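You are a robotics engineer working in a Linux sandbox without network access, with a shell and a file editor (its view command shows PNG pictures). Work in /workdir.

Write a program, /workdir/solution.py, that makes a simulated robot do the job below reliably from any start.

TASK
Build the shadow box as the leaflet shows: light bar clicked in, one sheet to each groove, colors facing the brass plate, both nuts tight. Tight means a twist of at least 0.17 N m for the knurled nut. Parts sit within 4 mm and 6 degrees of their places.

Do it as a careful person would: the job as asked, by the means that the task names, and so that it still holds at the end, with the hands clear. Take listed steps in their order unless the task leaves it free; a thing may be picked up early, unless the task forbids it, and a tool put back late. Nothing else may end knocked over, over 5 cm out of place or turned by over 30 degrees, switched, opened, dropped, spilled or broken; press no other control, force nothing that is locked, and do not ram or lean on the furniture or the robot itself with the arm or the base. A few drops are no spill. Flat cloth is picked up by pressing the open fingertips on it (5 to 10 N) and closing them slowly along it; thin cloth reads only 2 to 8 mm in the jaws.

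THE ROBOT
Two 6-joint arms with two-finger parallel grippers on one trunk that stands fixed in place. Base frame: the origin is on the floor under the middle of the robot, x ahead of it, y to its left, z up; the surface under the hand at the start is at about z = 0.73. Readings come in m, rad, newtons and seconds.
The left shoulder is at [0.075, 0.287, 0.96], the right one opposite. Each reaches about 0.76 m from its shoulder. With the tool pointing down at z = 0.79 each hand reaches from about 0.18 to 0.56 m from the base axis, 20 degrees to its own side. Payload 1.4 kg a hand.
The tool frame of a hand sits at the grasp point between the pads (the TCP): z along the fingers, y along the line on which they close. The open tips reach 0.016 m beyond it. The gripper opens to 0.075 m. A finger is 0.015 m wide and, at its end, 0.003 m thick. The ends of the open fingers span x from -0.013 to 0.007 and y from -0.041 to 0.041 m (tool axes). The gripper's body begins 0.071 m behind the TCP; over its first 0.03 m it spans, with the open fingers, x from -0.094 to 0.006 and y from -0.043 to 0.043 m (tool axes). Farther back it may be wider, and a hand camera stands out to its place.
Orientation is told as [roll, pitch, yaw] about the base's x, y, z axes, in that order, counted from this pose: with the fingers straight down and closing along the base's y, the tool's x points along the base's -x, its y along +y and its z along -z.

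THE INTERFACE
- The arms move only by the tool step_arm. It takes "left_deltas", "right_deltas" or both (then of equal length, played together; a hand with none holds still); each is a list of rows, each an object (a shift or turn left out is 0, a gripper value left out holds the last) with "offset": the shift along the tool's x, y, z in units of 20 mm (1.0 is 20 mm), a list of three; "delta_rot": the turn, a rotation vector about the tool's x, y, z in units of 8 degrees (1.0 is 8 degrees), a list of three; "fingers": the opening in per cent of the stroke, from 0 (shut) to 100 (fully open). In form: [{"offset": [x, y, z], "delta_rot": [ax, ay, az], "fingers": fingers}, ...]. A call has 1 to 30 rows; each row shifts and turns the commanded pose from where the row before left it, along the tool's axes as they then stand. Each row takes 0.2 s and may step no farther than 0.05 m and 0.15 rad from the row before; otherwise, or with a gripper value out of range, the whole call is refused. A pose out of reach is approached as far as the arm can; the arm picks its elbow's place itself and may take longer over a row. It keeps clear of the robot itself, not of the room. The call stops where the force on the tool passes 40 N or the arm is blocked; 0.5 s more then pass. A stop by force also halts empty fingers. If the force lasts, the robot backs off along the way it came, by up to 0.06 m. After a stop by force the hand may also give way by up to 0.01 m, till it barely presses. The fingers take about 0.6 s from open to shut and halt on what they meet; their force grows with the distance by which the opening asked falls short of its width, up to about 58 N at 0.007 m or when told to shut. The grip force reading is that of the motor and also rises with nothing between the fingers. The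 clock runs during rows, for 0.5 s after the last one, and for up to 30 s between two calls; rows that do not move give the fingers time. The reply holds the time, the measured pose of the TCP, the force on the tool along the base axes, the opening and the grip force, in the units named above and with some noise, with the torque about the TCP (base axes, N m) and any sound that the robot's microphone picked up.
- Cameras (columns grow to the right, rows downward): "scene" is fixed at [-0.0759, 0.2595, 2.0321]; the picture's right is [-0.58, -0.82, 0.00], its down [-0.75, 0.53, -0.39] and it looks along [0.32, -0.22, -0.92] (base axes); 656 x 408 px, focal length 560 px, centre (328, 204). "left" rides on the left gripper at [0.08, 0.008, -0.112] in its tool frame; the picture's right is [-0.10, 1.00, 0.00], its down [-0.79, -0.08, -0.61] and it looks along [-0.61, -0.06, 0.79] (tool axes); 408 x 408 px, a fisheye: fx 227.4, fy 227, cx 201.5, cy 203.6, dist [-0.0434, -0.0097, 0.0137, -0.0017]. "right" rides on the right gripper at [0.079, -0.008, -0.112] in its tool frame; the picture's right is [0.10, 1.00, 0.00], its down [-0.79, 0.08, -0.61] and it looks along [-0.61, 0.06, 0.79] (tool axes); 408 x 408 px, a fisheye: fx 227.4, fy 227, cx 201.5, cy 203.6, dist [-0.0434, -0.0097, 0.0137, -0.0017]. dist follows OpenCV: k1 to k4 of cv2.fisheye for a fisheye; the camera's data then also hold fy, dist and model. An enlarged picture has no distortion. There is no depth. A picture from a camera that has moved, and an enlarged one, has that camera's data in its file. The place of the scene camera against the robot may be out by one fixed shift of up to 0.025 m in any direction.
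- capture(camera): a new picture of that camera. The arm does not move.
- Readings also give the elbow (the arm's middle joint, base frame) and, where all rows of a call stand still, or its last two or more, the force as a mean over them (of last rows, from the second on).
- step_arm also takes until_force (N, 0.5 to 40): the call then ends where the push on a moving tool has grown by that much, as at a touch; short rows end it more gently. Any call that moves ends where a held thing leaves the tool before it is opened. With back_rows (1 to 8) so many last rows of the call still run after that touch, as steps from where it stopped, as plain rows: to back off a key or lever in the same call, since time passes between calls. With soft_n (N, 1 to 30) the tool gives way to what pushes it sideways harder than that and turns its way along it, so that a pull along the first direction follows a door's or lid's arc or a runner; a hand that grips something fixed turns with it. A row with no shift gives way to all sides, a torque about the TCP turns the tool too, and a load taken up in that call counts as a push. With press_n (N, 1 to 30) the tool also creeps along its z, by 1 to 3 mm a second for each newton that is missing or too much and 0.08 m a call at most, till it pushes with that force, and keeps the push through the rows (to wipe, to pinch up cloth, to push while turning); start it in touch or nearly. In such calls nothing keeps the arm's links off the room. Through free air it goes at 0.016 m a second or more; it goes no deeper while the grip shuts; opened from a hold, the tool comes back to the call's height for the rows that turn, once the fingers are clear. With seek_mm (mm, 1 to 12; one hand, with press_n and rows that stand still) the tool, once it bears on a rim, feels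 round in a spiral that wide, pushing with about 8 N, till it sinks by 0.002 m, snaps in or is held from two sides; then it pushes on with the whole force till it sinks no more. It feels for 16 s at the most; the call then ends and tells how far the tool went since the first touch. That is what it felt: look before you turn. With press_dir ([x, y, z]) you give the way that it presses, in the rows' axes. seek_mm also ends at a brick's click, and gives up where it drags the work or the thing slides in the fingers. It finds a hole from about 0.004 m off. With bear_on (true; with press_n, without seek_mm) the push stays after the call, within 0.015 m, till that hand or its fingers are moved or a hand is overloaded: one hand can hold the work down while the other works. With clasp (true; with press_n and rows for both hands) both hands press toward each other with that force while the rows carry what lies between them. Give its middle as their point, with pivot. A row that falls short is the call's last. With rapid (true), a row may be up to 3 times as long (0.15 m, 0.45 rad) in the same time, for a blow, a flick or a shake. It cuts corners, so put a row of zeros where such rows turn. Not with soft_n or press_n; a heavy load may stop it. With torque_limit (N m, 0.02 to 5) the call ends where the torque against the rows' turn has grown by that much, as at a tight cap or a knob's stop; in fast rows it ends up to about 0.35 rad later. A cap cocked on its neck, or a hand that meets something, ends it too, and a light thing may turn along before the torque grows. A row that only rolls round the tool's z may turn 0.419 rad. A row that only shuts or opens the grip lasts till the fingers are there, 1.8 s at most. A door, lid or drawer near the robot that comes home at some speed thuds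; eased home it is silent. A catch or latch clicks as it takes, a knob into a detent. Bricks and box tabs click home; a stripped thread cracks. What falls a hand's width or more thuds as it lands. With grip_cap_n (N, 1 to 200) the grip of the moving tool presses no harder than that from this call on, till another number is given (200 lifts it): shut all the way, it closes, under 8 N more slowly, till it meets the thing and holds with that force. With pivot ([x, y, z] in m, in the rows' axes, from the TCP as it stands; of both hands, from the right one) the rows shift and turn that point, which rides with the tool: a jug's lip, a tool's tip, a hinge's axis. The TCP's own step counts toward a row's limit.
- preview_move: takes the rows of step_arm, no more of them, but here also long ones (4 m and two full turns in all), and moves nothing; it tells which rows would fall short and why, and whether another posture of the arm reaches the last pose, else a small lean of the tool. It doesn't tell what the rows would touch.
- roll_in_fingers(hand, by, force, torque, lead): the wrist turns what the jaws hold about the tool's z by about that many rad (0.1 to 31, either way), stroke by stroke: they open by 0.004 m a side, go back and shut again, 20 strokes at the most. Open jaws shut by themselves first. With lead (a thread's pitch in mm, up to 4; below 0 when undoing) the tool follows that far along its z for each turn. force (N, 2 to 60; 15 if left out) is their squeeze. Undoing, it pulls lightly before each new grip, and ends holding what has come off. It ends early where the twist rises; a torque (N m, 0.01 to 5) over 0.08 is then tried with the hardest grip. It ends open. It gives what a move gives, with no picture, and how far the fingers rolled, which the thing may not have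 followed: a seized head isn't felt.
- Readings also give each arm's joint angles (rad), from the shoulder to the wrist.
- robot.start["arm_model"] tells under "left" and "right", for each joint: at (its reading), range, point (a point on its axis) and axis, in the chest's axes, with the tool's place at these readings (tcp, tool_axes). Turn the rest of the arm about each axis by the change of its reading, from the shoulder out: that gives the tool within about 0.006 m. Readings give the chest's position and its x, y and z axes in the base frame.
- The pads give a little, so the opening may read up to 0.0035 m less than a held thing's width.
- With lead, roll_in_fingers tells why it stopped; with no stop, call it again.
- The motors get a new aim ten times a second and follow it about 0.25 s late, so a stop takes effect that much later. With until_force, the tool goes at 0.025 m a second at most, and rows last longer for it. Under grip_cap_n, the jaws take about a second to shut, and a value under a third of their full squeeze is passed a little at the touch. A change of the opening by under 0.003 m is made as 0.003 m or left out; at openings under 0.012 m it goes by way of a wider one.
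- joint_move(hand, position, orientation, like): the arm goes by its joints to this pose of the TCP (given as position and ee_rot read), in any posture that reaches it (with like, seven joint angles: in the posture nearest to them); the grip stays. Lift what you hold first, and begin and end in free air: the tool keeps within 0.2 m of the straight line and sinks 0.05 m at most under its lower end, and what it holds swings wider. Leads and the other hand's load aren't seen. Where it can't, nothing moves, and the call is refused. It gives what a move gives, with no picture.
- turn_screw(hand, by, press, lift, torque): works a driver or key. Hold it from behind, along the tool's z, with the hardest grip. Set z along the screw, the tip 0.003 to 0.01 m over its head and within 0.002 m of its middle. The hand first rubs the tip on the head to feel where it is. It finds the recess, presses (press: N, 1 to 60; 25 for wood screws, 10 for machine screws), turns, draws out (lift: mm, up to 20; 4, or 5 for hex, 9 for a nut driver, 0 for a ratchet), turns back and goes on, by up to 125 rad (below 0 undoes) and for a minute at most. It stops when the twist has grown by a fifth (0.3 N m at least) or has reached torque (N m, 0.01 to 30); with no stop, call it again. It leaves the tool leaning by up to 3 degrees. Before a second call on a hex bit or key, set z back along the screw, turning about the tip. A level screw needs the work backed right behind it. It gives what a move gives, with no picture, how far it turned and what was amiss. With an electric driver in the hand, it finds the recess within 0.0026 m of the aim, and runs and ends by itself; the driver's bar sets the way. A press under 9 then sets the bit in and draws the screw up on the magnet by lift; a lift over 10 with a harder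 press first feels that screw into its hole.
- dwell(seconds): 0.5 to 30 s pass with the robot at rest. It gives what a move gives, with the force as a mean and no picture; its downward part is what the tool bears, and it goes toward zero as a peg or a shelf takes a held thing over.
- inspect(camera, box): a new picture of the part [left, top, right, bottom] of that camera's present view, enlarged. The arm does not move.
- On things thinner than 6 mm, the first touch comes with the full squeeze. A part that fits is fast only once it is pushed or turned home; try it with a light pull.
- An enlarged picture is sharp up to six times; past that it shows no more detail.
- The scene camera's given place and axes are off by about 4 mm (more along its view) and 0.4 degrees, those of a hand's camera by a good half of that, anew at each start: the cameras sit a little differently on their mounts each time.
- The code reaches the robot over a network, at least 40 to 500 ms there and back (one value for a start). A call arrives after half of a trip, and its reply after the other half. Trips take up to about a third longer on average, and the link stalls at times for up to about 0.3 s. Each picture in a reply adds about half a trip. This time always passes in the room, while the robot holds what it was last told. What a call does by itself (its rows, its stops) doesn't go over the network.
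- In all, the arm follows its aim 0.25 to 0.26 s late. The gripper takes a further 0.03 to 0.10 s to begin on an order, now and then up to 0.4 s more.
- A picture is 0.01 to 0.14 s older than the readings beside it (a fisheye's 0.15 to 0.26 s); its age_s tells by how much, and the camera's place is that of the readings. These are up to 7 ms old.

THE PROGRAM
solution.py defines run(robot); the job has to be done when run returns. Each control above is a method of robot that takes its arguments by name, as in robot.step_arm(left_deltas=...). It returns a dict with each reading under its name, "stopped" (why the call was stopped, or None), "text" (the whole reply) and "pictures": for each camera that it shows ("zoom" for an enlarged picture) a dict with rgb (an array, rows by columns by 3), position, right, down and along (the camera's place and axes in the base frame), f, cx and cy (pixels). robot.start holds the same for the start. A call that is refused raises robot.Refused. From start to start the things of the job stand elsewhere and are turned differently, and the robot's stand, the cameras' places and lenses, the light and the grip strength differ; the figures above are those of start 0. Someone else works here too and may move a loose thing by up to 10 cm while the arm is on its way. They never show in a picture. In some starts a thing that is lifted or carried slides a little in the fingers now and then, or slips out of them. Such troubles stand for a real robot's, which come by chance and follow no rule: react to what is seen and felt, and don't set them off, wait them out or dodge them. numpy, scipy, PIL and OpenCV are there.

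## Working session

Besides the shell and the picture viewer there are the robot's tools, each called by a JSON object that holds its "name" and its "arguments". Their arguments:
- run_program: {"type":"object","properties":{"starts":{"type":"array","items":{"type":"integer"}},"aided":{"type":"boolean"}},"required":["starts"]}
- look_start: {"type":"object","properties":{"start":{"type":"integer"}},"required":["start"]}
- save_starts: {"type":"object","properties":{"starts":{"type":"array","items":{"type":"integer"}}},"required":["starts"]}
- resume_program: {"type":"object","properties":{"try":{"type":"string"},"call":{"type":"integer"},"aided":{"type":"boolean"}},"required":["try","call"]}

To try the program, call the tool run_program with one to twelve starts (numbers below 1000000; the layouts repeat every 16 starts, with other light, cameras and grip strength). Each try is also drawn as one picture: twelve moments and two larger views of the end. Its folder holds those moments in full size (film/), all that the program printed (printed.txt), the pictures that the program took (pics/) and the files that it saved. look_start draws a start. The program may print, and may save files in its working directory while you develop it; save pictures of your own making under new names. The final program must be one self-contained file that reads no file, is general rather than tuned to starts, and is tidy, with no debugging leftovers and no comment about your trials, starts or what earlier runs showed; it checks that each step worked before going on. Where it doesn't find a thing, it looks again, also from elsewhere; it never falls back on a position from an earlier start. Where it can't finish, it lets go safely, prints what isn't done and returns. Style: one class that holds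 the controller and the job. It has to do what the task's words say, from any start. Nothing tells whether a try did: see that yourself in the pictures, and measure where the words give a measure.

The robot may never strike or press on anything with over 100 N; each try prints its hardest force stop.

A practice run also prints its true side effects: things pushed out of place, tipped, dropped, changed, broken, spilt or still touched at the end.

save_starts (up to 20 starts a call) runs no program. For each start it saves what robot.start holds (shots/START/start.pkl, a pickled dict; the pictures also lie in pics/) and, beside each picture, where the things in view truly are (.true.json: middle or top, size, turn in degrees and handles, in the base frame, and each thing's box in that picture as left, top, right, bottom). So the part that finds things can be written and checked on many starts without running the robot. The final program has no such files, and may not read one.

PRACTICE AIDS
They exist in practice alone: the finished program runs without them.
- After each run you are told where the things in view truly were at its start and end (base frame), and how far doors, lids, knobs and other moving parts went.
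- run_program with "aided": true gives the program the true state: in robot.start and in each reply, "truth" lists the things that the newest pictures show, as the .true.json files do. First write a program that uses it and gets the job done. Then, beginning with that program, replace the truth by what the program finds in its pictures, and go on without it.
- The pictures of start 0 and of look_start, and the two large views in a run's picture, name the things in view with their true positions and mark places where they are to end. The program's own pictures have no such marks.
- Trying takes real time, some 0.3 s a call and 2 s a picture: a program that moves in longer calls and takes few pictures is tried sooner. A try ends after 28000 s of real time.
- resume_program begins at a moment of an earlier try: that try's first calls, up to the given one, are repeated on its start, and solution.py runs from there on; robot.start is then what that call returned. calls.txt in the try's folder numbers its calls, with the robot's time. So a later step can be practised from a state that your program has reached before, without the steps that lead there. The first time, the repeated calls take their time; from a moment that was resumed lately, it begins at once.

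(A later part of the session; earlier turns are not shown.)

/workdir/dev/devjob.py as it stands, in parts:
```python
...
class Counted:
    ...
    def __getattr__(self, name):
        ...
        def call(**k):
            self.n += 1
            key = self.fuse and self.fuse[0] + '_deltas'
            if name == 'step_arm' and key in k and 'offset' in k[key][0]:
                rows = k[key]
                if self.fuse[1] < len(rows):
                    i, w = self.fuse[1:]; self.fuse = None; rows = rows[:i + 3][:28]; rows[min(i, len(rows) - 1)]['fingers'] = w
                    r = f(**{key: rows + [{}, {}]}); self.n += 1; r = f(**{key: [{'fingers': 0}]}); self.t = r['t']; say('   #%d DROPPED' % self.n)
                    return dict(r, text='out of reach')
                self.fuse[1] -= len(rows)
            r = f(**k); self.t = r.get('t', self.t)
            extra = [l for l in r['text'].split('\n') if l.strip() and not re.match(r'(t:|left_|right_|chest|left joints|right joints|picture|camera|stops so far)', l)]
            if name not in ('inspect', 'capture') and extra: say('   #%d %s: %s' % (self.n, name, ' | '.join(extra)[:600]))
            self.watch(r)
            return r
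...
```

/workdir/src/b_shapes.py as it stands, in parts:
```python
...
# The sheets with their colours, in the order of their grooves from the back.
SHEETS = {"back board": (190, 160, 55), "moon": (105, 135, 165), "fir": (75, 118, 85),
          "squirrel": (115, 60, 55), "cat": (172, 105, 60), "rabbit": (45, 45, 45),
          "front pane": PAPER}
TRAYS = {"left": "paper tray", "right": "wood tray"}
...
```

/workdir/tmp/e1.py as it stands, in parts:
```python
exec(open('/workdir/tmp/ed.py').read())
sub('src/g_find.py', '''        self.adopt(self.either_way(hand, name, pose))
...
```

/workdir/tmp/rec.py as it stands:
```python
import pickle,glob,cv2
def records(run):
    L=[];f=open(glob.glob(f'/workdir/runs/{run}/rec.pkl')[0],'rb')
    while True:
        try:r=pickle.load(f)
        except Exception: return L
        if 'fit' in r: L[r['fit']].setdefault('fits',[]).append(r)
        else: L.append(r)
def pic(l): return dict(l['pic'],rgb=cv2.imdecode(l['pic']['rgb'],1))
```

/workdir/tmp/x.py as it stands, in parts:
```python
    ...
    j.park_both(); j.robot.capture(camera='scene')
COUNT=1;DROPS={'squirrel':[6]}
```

View /workdir/runs/059_start64/film.png

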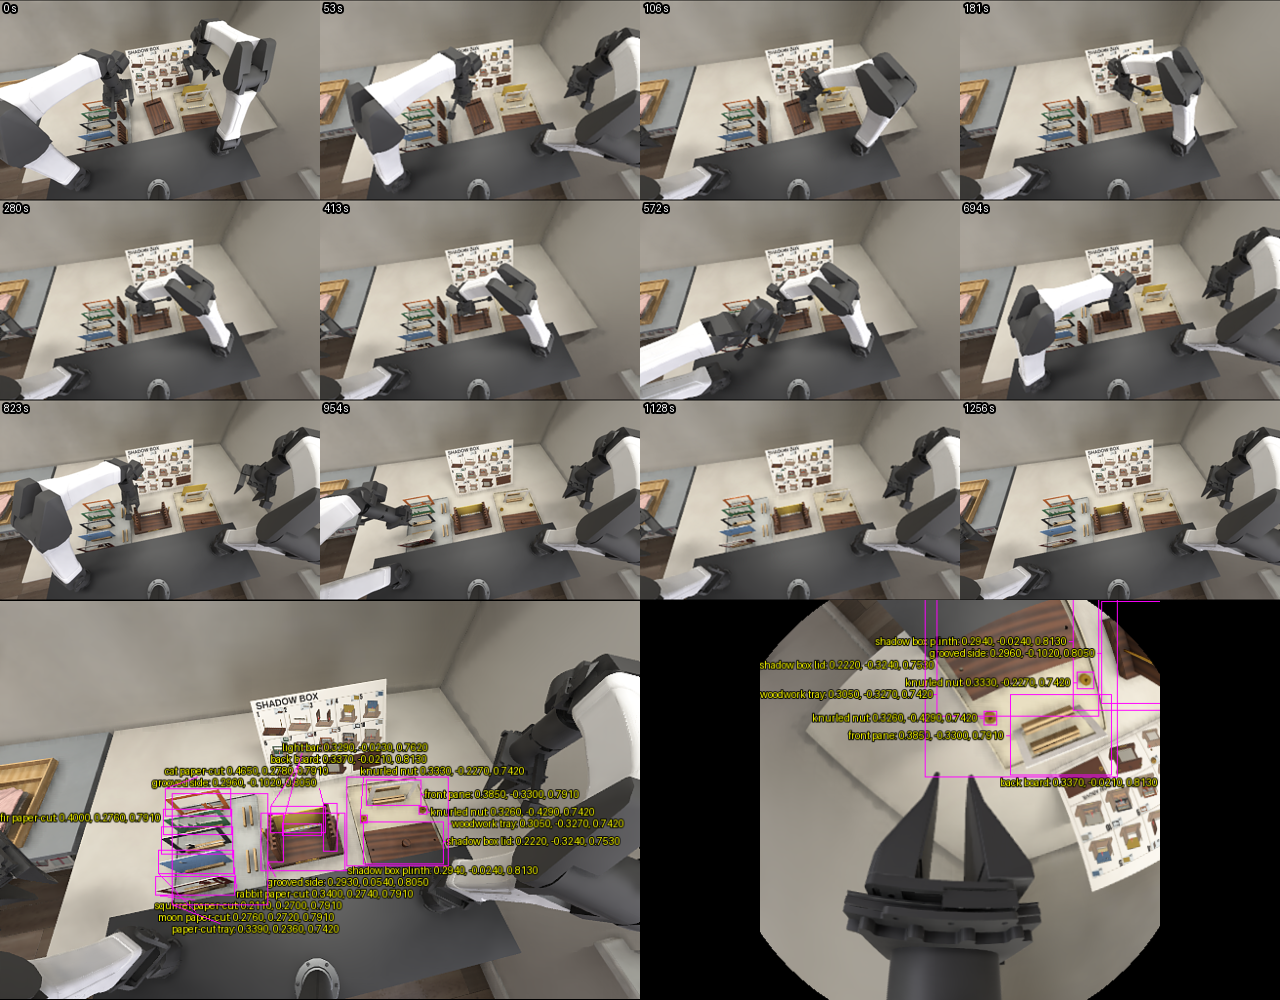

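```bash
cd /workdir; sed -i "s/|picture|camera|stops so far)/|picture|camera|head pan|stops so far)/" dev/devjob.py; for s in 64 65 67 68 66; do grep -E "^ pick.*(board|moon|fir|squirrel|cat|rabbit|pane)" runs/059_start$s/log.txt | head -3 | cut -c1-150; grep -A2 DROPPED runs/059_start$s/log.txt | grep truth; grep -A6 DROPPED runs/059_start$s/log.txt | grep truth; done; cat > tmp/t6.py <<'EOF'
import sys;sys.path.insert(0,'/workdir/tmp')
from rec import *
for s in sys.argv[1:]:
    L=records(s.replace('_','_start'))
    print(s,[(i,l['tag']) for i,l in enumerate(L) if not l.get('fits') and l['tag'] in ('moon','fir','squirrel','cat','rabbit','back board','front pane')])
EOF
python3 tmp/t6.py 059_64 059_65 059_66 059_67 059_68 059_69
```

```text
 pick[154] left moon at [165. 291. 751.] 90 0.28 0.47 0.60 0.36 0.40 0.51 0.48 0.43 0.22 0.45 0.00 0.52 0.62 0.40 0.60 0.30 0.38 0.31 0.61 0.46 0.42 0
 pick[199] left moon at [167. 291. 752.] 90 0.14 0.42 0.19 0.49 0.34 0.57 0.55 0.20 0.47 0.44 0.33 0.10 0.26 0.64 0.55 0.60 0.55 0.50 0.44 0.26 0.62 0
 pick[271] left moon at [167. 285. 748.] 90 0.55 0.49 0.43 0.46 0.44 0.43 0.38 0.60 0.30 0.26 0.50 0.26 0.29 0.55 0.47 0.41 0.51 0.32 0.36 0.03 0.37 0
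   truth#512 moon paper-cut [243 275 798 -89  37]
 pick[131] left fir at [455. 361. 752.] 92 0.44 0.51 0.36 0.61 0.26 0.45 0.58 0.32 0.28 0.19 0.51 0.23 0.65 0.62 0.27 0.62 0.52 0.51 0.42 0.18 0.44 0.
 pick[175] left fir at [452. 362. 752.] 92 0.45 0.50 0.34 0.46 0.39 0.12 0.45 0.37 0.27 0.43 0.38 0.66 0.40 0.25 0.67 0.30 0.53 0.20 0.11 0.45 0.54 0.
 pick[237] left fir at [447. 438. 749.] 2 0.38 0.56 0.28 0.51 0.00 0.56 0.38 0.53 0.42 0.25 0.29 0.32 0.57 0.56 0.26 0.61 0.50 0.00 0.41 0.20 0.34 0.0
 pick[166] right back board NONE 0.42 0.27 0.32 0.20 0.18 0.55 0.27 0.28 0.36 0.14 0.00 0.25 0.26 0.26 0.46 0.00 0.49 0.31 0.15 0.48 0.00 0.05 0.30 0.
 pick[214] right back board at [ 529. -363.  736.] -91 0.75 0.24 0.36 0.25 0.32 0.53 0.45 0.48 0.69 0.48 0.53 0.45 0.50 0.53 0.06 0.42 0.42 0.39 0.42 
 pick[305] left squirrel at [287. 289. 737.] 89 0.32 0.39 0.37 0.49 0.16 0.51 0.59 0.50 0.53 0.15 0.45 0.57 0.43 0.47 0.35 0.44 0.28 0.41 0.38 0.20 0.
 pick[97] right back board at [ 540. -297.  735.] -89 0.81 0.20 0.09 0.31 0.06 ev 88
 pick[178] left fir at [479. 334. 736.] -90 0.31 0.58 0.54 0.33 0.36 0.50 0.57 0.48 0.10 0.52 0.42 0.08 0.32 0.53 0.12 0.61 0.40 0.41 0.54 0.14 0.62 0
 pick[225] left fir at [477. 349. 753.] -90 0.40 0.58 0.63 0.13 0.48 0.35 0.56 0.51 0.60 0.61 0.51 0.24 0.49 0.37 0.13 0.59 0.50 0.39 0.37 0.09 0.47 0
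   truth#358 rabbit paper-cut [394 328 791 -90   4]
   truth#358 fir paper-cut [426 328 798 -90  37]
 pick[91] right back board at [ 486. -346.  752.] -88 0.27 0.19 0.65 0.18 0.53 0.32 0.28 0.25 0.52 0.58 0.52 0.27 0.53 0.53 0.25 0.60 0.47 0.42 0.46 0
 pick[184] left squirrel at [344. 286. 755.] -89 0.21 0.48 0.43 0.58 0.04 0.94 0.94 0.66 0.25 0.06 ev 113
 pick[234] right front pane NONE 0.46 0.23 0.39 0.18 0.28 0.52 0.18 0.40 0.23 0.21 0.56 0.47 0.40 0.29 0.38 0.30 0.32 0.11 0.16 0.54 0.07 0.00 0.16 0.
   truth#239 back board [ 456 -351  802  -89   30]
   truth#453 squirrel paper-cut [294 280 756 -90  90]
   truth#596 front pane [ 430 -362  791  -89    3]
059_64 [(125, 'moon'), (183, 'moon'), (185, 'moon'), (241, 'moon'), (243, 'moon')]
059_65 [(101, 'fir'), (158, 'fir'), (160, 'fir'), (219, 'fir'), (221, 'fir')]
059_66 [(88, 'back board'), (178, 'squirrel'), (223, 'front pane'), (278, 'front pane'), (340, 'front pane'), (342, 'front pane')]
059_67 [(160, 'back board'), (213, 'back board'), (298, 'squirrel'), (356, 'squirrel'), (358, 'squirrel'), (413, 'squirrel'), (415, 'squirrel')]
059_68 [(96, 'back board'), (123, 'fir'), (182, 'fir'), (184, 'fir'), (244, 'fir'), (256, 'fir')]
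059_69 [(89, 'moon'), (111, 'fir'), (197, 'rabbit'), (201, 'rabbit'), (203, 'rabbit'), (262, 'rabbit'), (264, 'rabbit')]
```

```bash
cd /workdir; python3 tmp/w.py 4 0.95 059_64=125,154 059_65=101,131 059_67=160,161,298,299 059_68=123,125 059_66=223,224
```

```text
(no output)
```

View /workdir/tmp/m.png

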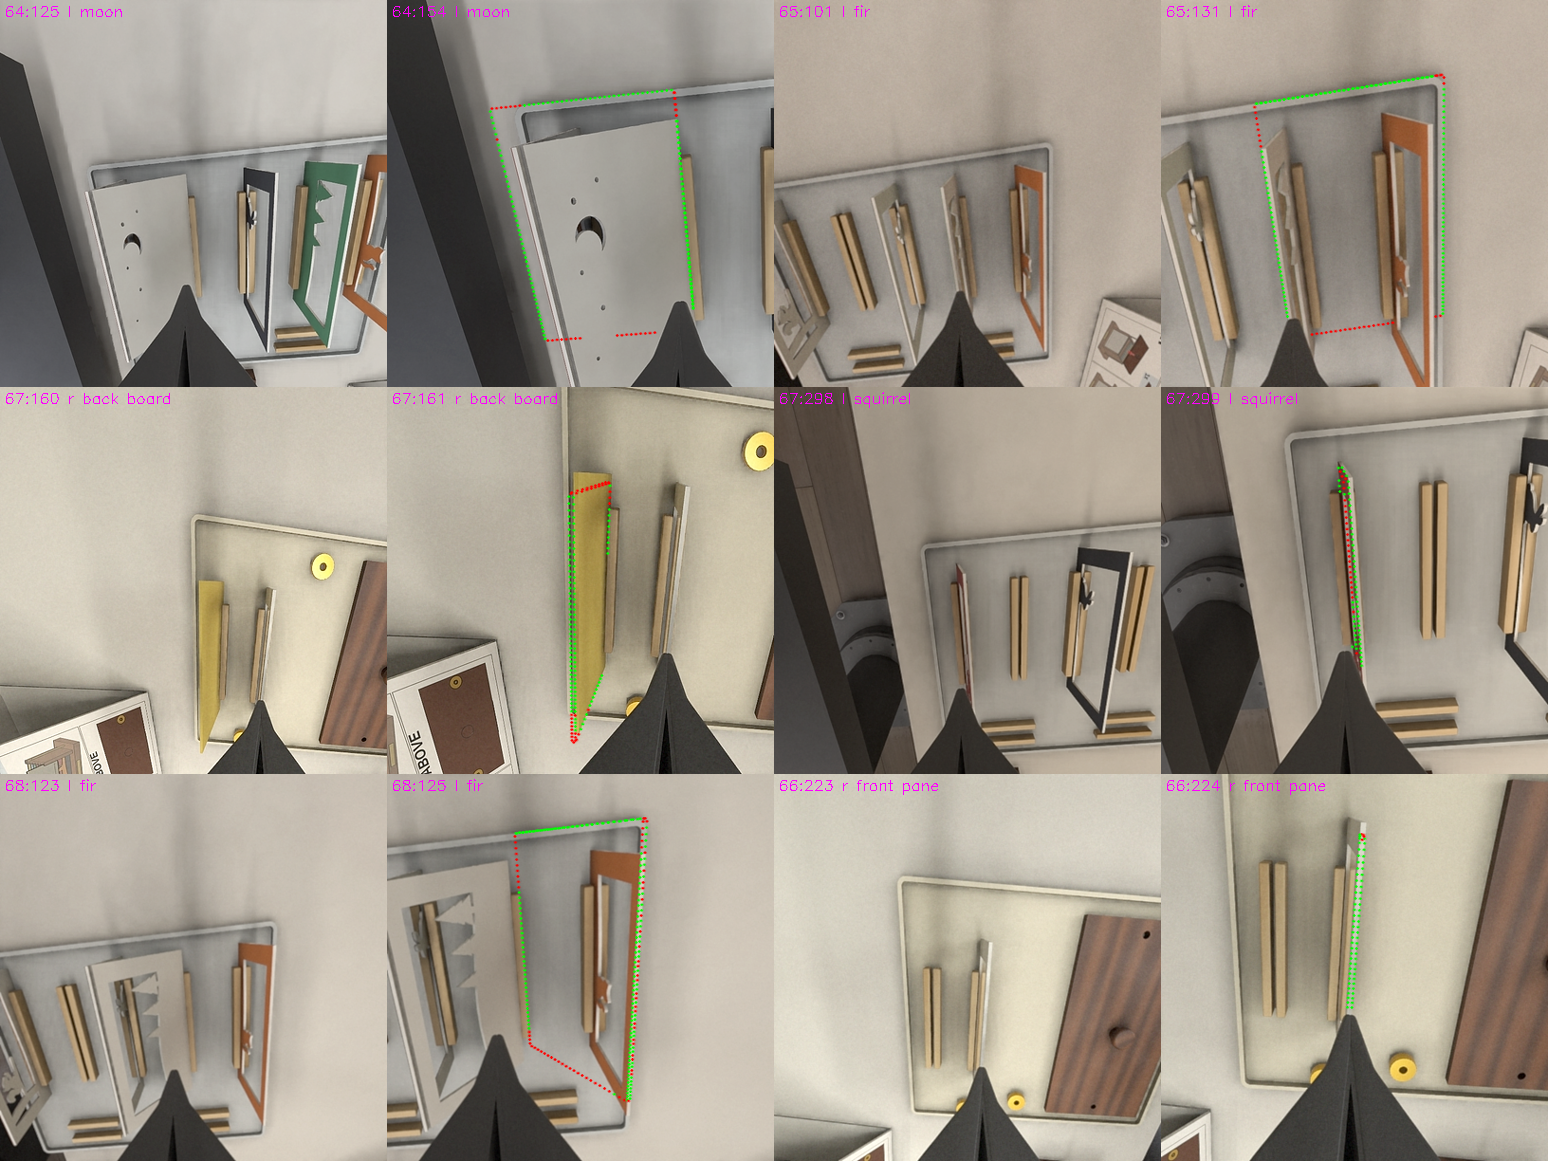

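```bash
cd /workdir; python3 tmp/w.py 4 0.95 059_64=127:128 059_68=125:126 059_66=89:92 ; grep -n -A22 "pick\[91\]" runs/059_start66/log.txt | grep -v grip | cut -c1-150;  grep -B22 -A2 "cat: something" runs/059_start69/log.txt | cut -c1-170
```

```text
290: pick[91] right back board at [ 486. -346.  752.] -88 0.27 0.19 0.65 0.18 0.53 0.32 0.28 0.25 0.52 0.58 0.52 0.27 0.53 0.53 0.25 0.60 0.47 0.42 0.
291- see[142] right q0.88 n203 s0.3 back board [ 1.1  1.5 -0.7] [ 0.83 -0.09 -0.08] 
292- move#300 right rows 23 at [ 210 -440 1020] lag [ 0.2 -0.4  0.2 -0.4  0.1  0.4] F [ 1.3 -0.7  0.6] Tz 0.00 gap 0.0
294- move#302 right rows 16 at [ 454 -339  903] lag [ 1.6  0.9  1.2  0.2 -0.3 -0. ] F [-2.4  0.3 -0.9] Tz -0.04 gap 74.9
295- watch right True 2
296- see[143] right q0.96 n156 s1.4 back board [-2.  -1.   1.6] [-1.1  -0.14  0.09] 
297- front[143] back board -89.0 89/0.73
298- move#304 right rows 16 at [ 208 -440 1020] lag [-2.2 -0.6  0.3 -0.5  0.3 -0.2] F [ 1.3 -1.1  0.7] Tz 0.00 gap 74.9
300- move#307 right rows 33 at [ 445 -248  822] lag [1.3 1.8 0.9 0.4 0.  0.3] F [-0.9 -0.3  0.7] Tz -0.01 gap 17.9
301- see[144] right q0.92 n228 s1.8 back board [3.8 0.8 1.8] [-0.46 -0.37 -0.09] 
302- move#309 right rows 7 at [ 449 -261  814] lag [-0.5 -0.3 -0.1  0.   0.3 -0.1] F [-0.6  1.2  0.7] Tz -0.02 gap 17.9
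303- see[145] right q0.95 n233 s1.2 back board [ 0.  -0.4  1.3] [-0.11 -0.15 -0.12] 
304- move#311 right rows 8 at [ 456 -275  800] lag [-1.7 -0.2 -0.2 -0.4  0.1  0.3] F [-1.   0.5  0.4] Tz -0.02 gap 17.9
306- move#313 right rows 1 at [ 457 -275  801] lag [ 0.1  0.1  0.4  0.1 -0.1 -0. ] F [-0.1  0.9  0.3] Tz -0.18 gap 1.6
307-   truth#314 back board [ 457 -351  900  -89   29]
308- move#314 right rows 13 at [ 458 -275  899] lag [ 0.7 -0.1 -1.6 -0.1 -0.   0. ] F [ 0.2  0.3 -1.3] Tz 0.00 gap 1.6
309-   truth#315 back board [419 -66 938  54 102]
310-   truth#316 back board [ 381   -6 1018   66   91]
311- move#316 right rows 39 at [ 353  -67 1037] lag [-0.   0.1 -1.9 -0.5 -0.1 -0.3] F [ 1.8 -0.4 -1.1] Tz -0.02 gap 1.6
      rel [ 0.9 -1.5  0.9] [-0.56  0.08 -0.33]
   off squirrel [ 0.9 -1.5  0.9] [-0.56  0.08 -0.33]
 move#472 left rows 1 at [283 -78 870] lag [ 0.5  0.1  0.4 -0.1  0.1  0.1] F [ 1.5 -1.4  0.6] Tz -0.01 gap 1.4
 grip left 7.0 -> 6.8 (0 N)
 move#474 left rows 8 at [283 -77 908] lag [ 0.5  1.6 -1.9  0.3  0.1  0. ] F [ 0.4 -0.4 -1.1] Tz 0.02 gap 6.8
 see[186] right q0.75 n983 s1.2 squirrel [ 0.3 -0.5  0. ] [-0.11  0.08 -0.09]; plinth [ 0.2 -0.2  0.1] [-0.03  0.    0.03] 0.96/92 0.60/346 0.87/314 0.75/231
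      rel [ 0.  -0.3 -0.1] [-0.07  0.08 -0.13]
   off squirrel [ 0.  -0.3 -0.1] [-0.07  0.08 -0.13]
 move#476 right rows 16 at [ 210 -441 1021] lag [-0.2 -0.9  1.1 -0.2 -0.1 -0. ] F [-1.7  1.2 -2.5] Tz -0.03 gap 75.0
== slide in the squirrel: checkpoint 477 t=904 cpu=88
 grip left 20.0 -> 19.8 (0 N)
 move#479 left rows 16 at [494 235 882] lag [-1.2 -0.2 -3.1  0.1  0.3 -0.1] F [-2.1 -0.5 -0.6] Tz 0.01 gap 19.8
 see[187] left q0.74/0.73 n202 s2.9 cat [-6.6 -2.3 -0.7] [-1.03  0.05  3.34] 
 move#481 left rows 8 at [496 240 873] lag [ 1.   0.   1.4  0.  -0.2 -0. ] F [-0.3 -0.7  0.6] Tz 0.01 gap 19.8
 see[188] left q0.68/0.66 n199 s0.5 cat [0.  0.1 0.5] [-0.04  0.02  0.12] 
 move#483 left rows 8 at [496 239 850] lag [ 1.1 -1.   0.2 -0.1  0.1 -0. ] F [-0.7  0.7  1.2] Tz 0.02 gap 19.8
 grip left 0.0 -> 1.4 (58 N)
 move#485 left rows 1 at [495 240 850] lag [-0.4 -0.2  0.1  0.1  0.1 -0.1] F [-1.2  0.6 -0.6] Tz 0.00 gap 1.4
   truth#486 rabbit paper-cut [385 238 835 -88  18]
   truth#486 cat paper-cut [511 240 867 -88  11]
   truth#486 paper-cut tray [401 203 787 -88  14]
 move#486 left rows 12 at [507 244 925] lag [ 12.6   4.4 -16.1   1.6  -2.   -1.4] F [-3.6  0.6 -7.3] Tz 0.03 gap 3.4
!! cat: something holds the left arm back @fit_sheet>take>rise>glide>play>play
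   ?? model off: paper tray [35. 13.  0.] rabbit [19. 10. 43.]
== before recovery (): checkpoint 487 t=924 cpu=90
```

View /workdir/tmp/m.png

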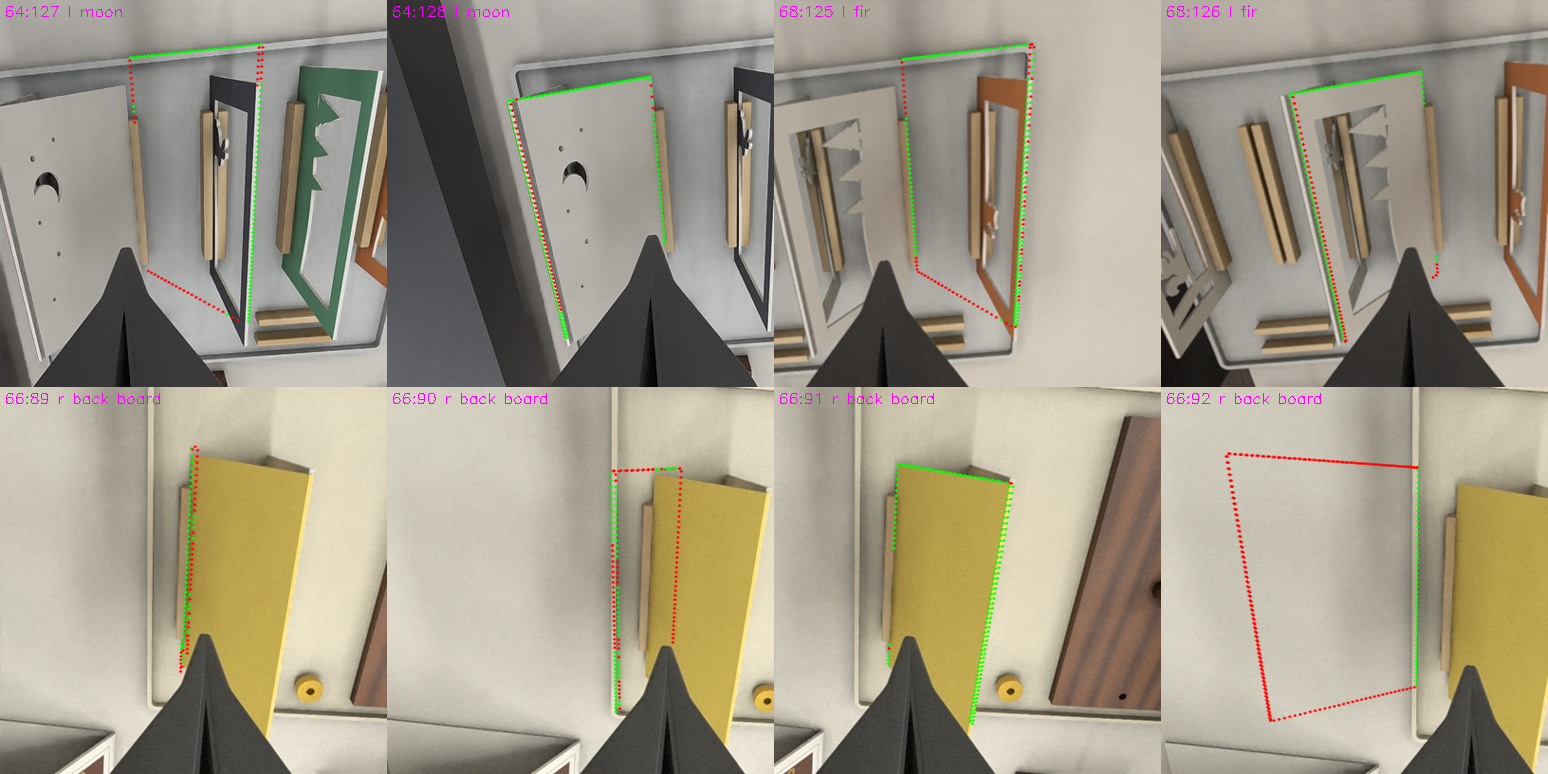

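```bash
cd /workdir; python3 tmp/w.py 3 1.3 059_69=187:188,178; grep -E "see.*left.* (moon|fir|squirrel|cat) \[[^;]*$" runs/059_start69/log.txt | cut -c1-150; grep -E "truth.*(cat|tray)" runs/059_start69/log.txt | head
```

```text
 see[71] left q0.91 n175 s1.2 moon [ 1.7 -0.9  0.1] [-2.24  0.01  0.18] 
 see[72] left q0.95 n178 s0.8 fir [ 1.1  0.  -0. ] [-1.15  0.1   0.06] 
 see[73] left q0.89 n201 s1.1 squirrel [0.9 0.  0.1] [-2.07  0.06  0.07] 
 see[74] left q0.90 n154 s1.2 cat [ 0.7 -0.1  0.3] [-2.12  0.01  0.03] 
 see[87] left q0.86 n185 s0.4 moon [1.4 0.4 0.1] [ 0.05 -0.04 -0.25] 
 see[88] left q0.84 n184 s0.3 moon [-0.2  0.1 -0.1] [-0.01 -0.02 -0.05] 
 see[95] left q0.75/0.75 n158 s0.1 moon [-0.1 -0.4  0.2] [-0.02 -0.01  0.15] 
 see[96] left q0.93 n165 s1.3 moon [ 1.8 -1.3 -1.2] [-0.09 -0.14 -0.13] 
 see[97] left q0.94 n172 s1.2 moon [ 2.2 -0.8  1.5] [ 0.07 -0.36 -0.21] 
 see[98] left q0.91 n159 s0.3 moon [-0.1  0.   0.2] [ 0.05 -0.02  0.02] 
 see[109] left q0.72/0.74 n204 s1.1 fir [ 1.7 -1.1 -0. ] [-0.18 -0.14  1.73] 
 see[110] left q0.63/0.68 n214 s0.7 fir [ 0.1 -0.   0.2] [ 0.2  -0.2   0.02] 
 see[164] left q0.80 n273 s0.2 fir [-0.4  0.2  1.2] [ 0.19 -0.11  0.03] 
 see[165] left q0.88 n205 s1.1 fir [ 1.2 -1.4 -1.9] [-0.23  0.08  0.16] 
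 see[166] left q0.84 n249 s0.9 fir [ 1.6 -0.4 -0.4] [ 0.3   0.02 -0.39] 
 see[167] left q0.83 n257 s0.7 fir [-0.2  0.1  0.3] [ 0.09 -0.05 -0.01] 
 see[178] left q0.66/0.81 n192 s2.8 squirrel [ 9.8 -1.6 -0.2] [-0.64 -0.38  3.19] 
 see[179] left q0.74/0.75 n201 s0.7 squirrel [ 0.7 -0.6 -0.1] [-0.08 -0.06 -0.  ] 
 see[187] left q0.74/0.73 n202 s2.9 cat [-6.6 -2.3 -0.7] [-1.03  0.05  3.34] 
 see[188] left q0.68/0.66 n199 s0.5 cat [0.  0.1 0.5] [-0.04  0.02  0.12] 
   truth#486 cat paper-cut [511 240 867 -88  11]
   truth#486 paper-cut tray [401 203 787 -88  14]
   truth#488 cat paper-cut [519 243 860 -89   6]
   truth#488 paper-cut tray [402 209 783 -88  12]
   truth#490 cat paper-cut [261 -79 960 -91   2]
   truth#490 paper-cut tray [399 211 742 -89   0]
   truth#495 cat paper-cut [261 -82 935 -91   0]
   truth#499 cat paper-cut [261 -82 919 -91   0]
   truth#500 cat paper-cut [261 -83 912 -91   0]
   truth#501 cat paper-cut [262 -83 889 -91   0]
```

View /workdir/tmp/m.png

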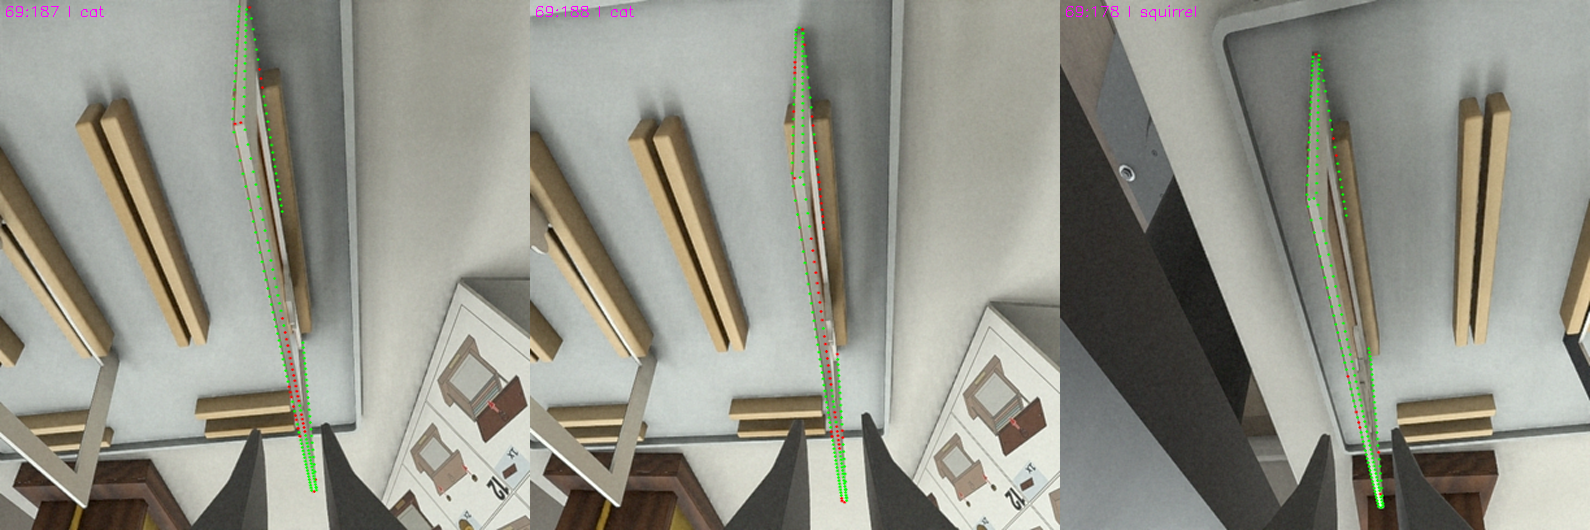

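```bash
cd /workdir; awk '/slide in the cat: check/{f=1} f' runs/059_start69/log.txt | grep -E "see|pick|!!|==" | head -10 | cut -c1-170; python3 tmp/w.py 3 1.1 059_69=196,198,200
```

```text
== slide in the cat: checkpoint 510 t=975 cpu=100
 see[196] left q0.26/0.26 n177 s2.5 FAIL rabbit [0. 0. 0.] [-0.  0.  0.] 
!! rabbit: the rabbit is not where it was @fit_sheet>take>take_hold
== before recovery ('rabbit',): checkpoint 514 t=982 cpu=101
 pick[199] left paper tray at [405. 210. 730.] -89 0.18 0.86 ev 477
 see[200] left q0.24/0.28/0.31/0.23/0.28 n215 s1.2 FAIL rabbit [0. 0. 0.] [0. 0. 0.] 
!! rabbit: the rabbit is not where it was @fit_sheet>take>take_hold
== before recovery ('rabbit',): checkpoint 526 t=1000 cpu=104
 pick[202] left paper tray at [405. 210. 730.] -89 0.87 ev 478
 pick[214] left rabbit at [480. 340. 752.] 2 0.34 0.49 0.20 0.57 0.32 0.61 0.38 0.41 0.54 0.20 0.67 0.34 0.23 0.32 0.29 0.51 0.52 0.43 0.23 0.25 0.59 0.61 0.40 0.24 0.23 
```

View /workdir/tmp/m.png

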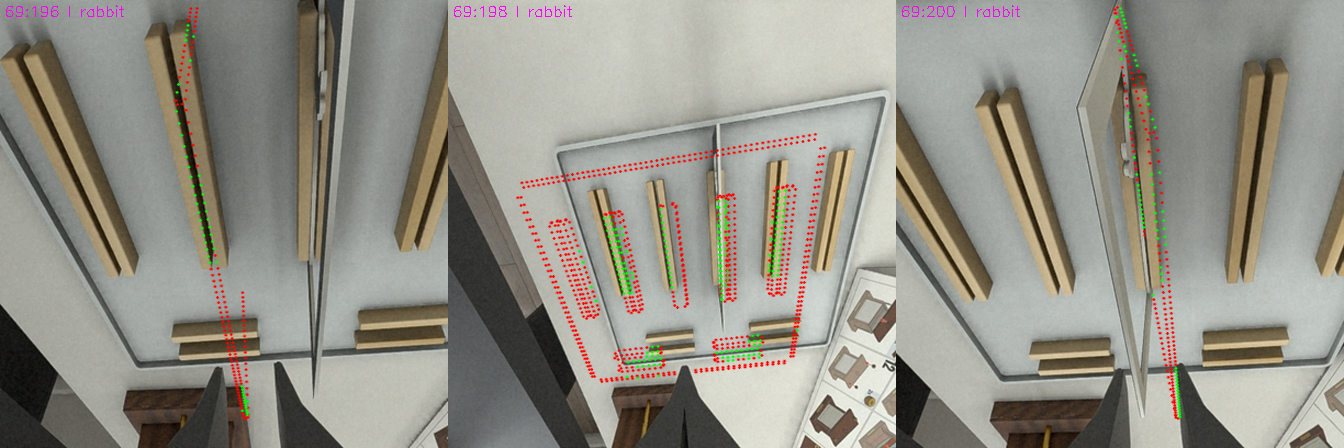

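```bash
cd /workdir; sed -n 311,350p runs/059_start66/log.txt | grep -v "??" | cut -c1-165; python3 tmp/w.py 4 0.95 059_66=146:149
```

```text
 move#316 right rows 39 at [ 353  -67 1037] lag [-0.   0.1 -1.9 -0.5 -0.1 -0.3] F [ 1.8 -0.4 -1.1] Tz -0.02 gap 1.6
 grip left 20.0 -> 19.9 (0 N)
!! back board: something is in the left arm's way @fit_sheet>take>set_right>pass_on>take_hold>travel
== before recovery (): checkpoint 318 t=500 cpu=74
 move#319 left rows 1 at [ 210  439 1021] lag [ 0.3 -0.4  0.   0.  -0.   0. ] F [ 0.2 -0.2 -0.5] Tz -0.02 gap 19.9
 move#320 right rows 1 at [ 353  -67 1036] lag [ 0.2 -0.2  0.  -0.2 -0.1 -0.1] F [ 0.3 -1.1 -0.5] Tz -0.01 gap 1.6
   truth#321 back board [ 244 -377  983  136   64]
   truth#322 back board [ 172 -410  966  139   51]
 move#322 right rows 36 at [ 211 -439 1021] lag [ 1.   1.1  1.3 -0.1 -0.2  0.3] F [0.4 0.7 0.1] Tz 0.00 gap 1.6
   truth#323 back board [ 172 -409  975  139   51]
 move#323 right rows 5 at [ 211 -439 1030] lag [-0.2  0.1 -1.1  0.1 -0.  -0.1] F [-0.5  0.9 -2.1] Tz -0.02 gap 1.6
   truth#324 back board [ 521 -148  961   33  100]
   truth#325 back board [ 383   -5 1021   47   83]
 move#325 right rows 47 at [ 334  -55 1007] lag [ 1.7 -0.3  0.7 -0.  -0.2 -0.1] F [ 0.2 -0.4  0.9] Tz 0.02 gap 1.6
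 grip left 20.0 -> 19.9 (0 N)
 move#328 left rows 37 at [ 261   66 1032] lag [ 0.7  0.2  0.6  0.2 -0.2  0.3] F [-0.8  0.4  1.3] Tz -0.03 gap 19.9
 see[146] left q0.62/0.61/0.62/0.61/0.61/0.60/0.60/0.55/0.59/0.57/0.55/0.37/0.48 n165 s0.2 back board [-0.8 -0.6 -0.7] [-0.11  0.05 -0.45] 
 move#330 left rows 8 at [ 277   50 1027] lag [-0.3  0.4 -0.8  0.  -0.  -0. ] F [-1.4  1.4 -1.4] Tz 0.00 gap 19.9
 see[147] left q0.24/0.14/0.32/0.32/0.17/0.32/0.28/0.33/0.28/0.26/0.15/0.13/0.20 n114 s2.2 FAIL back board [ 0.  0. -0.] [ 0.  0. -0.] 
!! back board: the back board is not where it was @fit_sheet>take>set_right>pass_on>take_hold
== before recovery ('back board',): checkpoint 332 t=545 cpu=84
 move#333 left rows 1 at [ 276   49 1027] lag [-0.6 -0.6  0.2 -0.   0.  -0.1] F [-0.3  0.4  0.1] Tz -0.02 gap 19.9
 move#334 left rows 9 at [ 277   49 1077] lag [ 0.7 -0.   0.2  0.   0.   0. ] F [ 0.3 -1.2 -0.4] Tz -0.02 gap 19.9
 move#335 right rows 1 at [ 333  -55 1006] lag [ 0.   0.1 -0.   0.   0.  -0. ] F [ 0.6  0.2 -1.3] Tz 0.00 gap 1.6
 move#337 left rows 35 at [ 210  440 1019] lag [-0.2 -0.4 -0.7 -0.2  0.1 -0. ] F [-1.5 -1.2 -0.9] Tz 0.01 gap 19.9
   truth#338 back board [ 488 -272 1012   38   92]
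   truth#339 back board [ 171 -413  965  139   51]
 move#339 right rows 49 at [ 209 -442 1020] lag [-0.5 -2.5  0.3 -0.  -0.1 -0.2] F [1.1 0.5 0.4] Tz -0.01 gap 1.6
   truth#340 back board [ 169 -412  974  139   50]
 move#340 right rows 5 at [ 209 -443 1029] lag [-0.7 -0.  -1.1  0.3  0.3  0.1] F [-0.3  0.5 -2. ] Tz -0.02 gap 1.6
   truth#341 back board [ 455  -96 1035   53   86]
   truth#342 back board [ 378   -4 1022   58   79]
 move#342 right rows 40 at [ 341  -63 1027] lag [-2.  -0.   1.1 -0.1 -0.4  0.3] F [0.2 0.2 1.1] Tz -0.01 gap 1.6
 grip left 20.0 -> 19.9 (0 N)
 move#345 left rows 38 at [ 279   94 1043] lag [-0.5  0.3 -0.3  0.3  0.1 -0.1] F [-0.2  0.3  1.8] Tz 0.03 gap 19.9
 see[148] left q0.94 n232 s0.2 back board [ 0.2 -0.1  0.5] [-0.12 -0.04  0.12] 
 move#347 left rows 8 at [ 298   83 1039] lag [ 0.7  0.9  0.1 -0.   0.2  0. ] F [-1.1  0.  -1.4] Tz 0.01 gap 19.9
 see[149] left q0.91 n234 s0.6 back board [ 0.6 -0.7  0.4] [-0.06  0.17 -0.05] 
```

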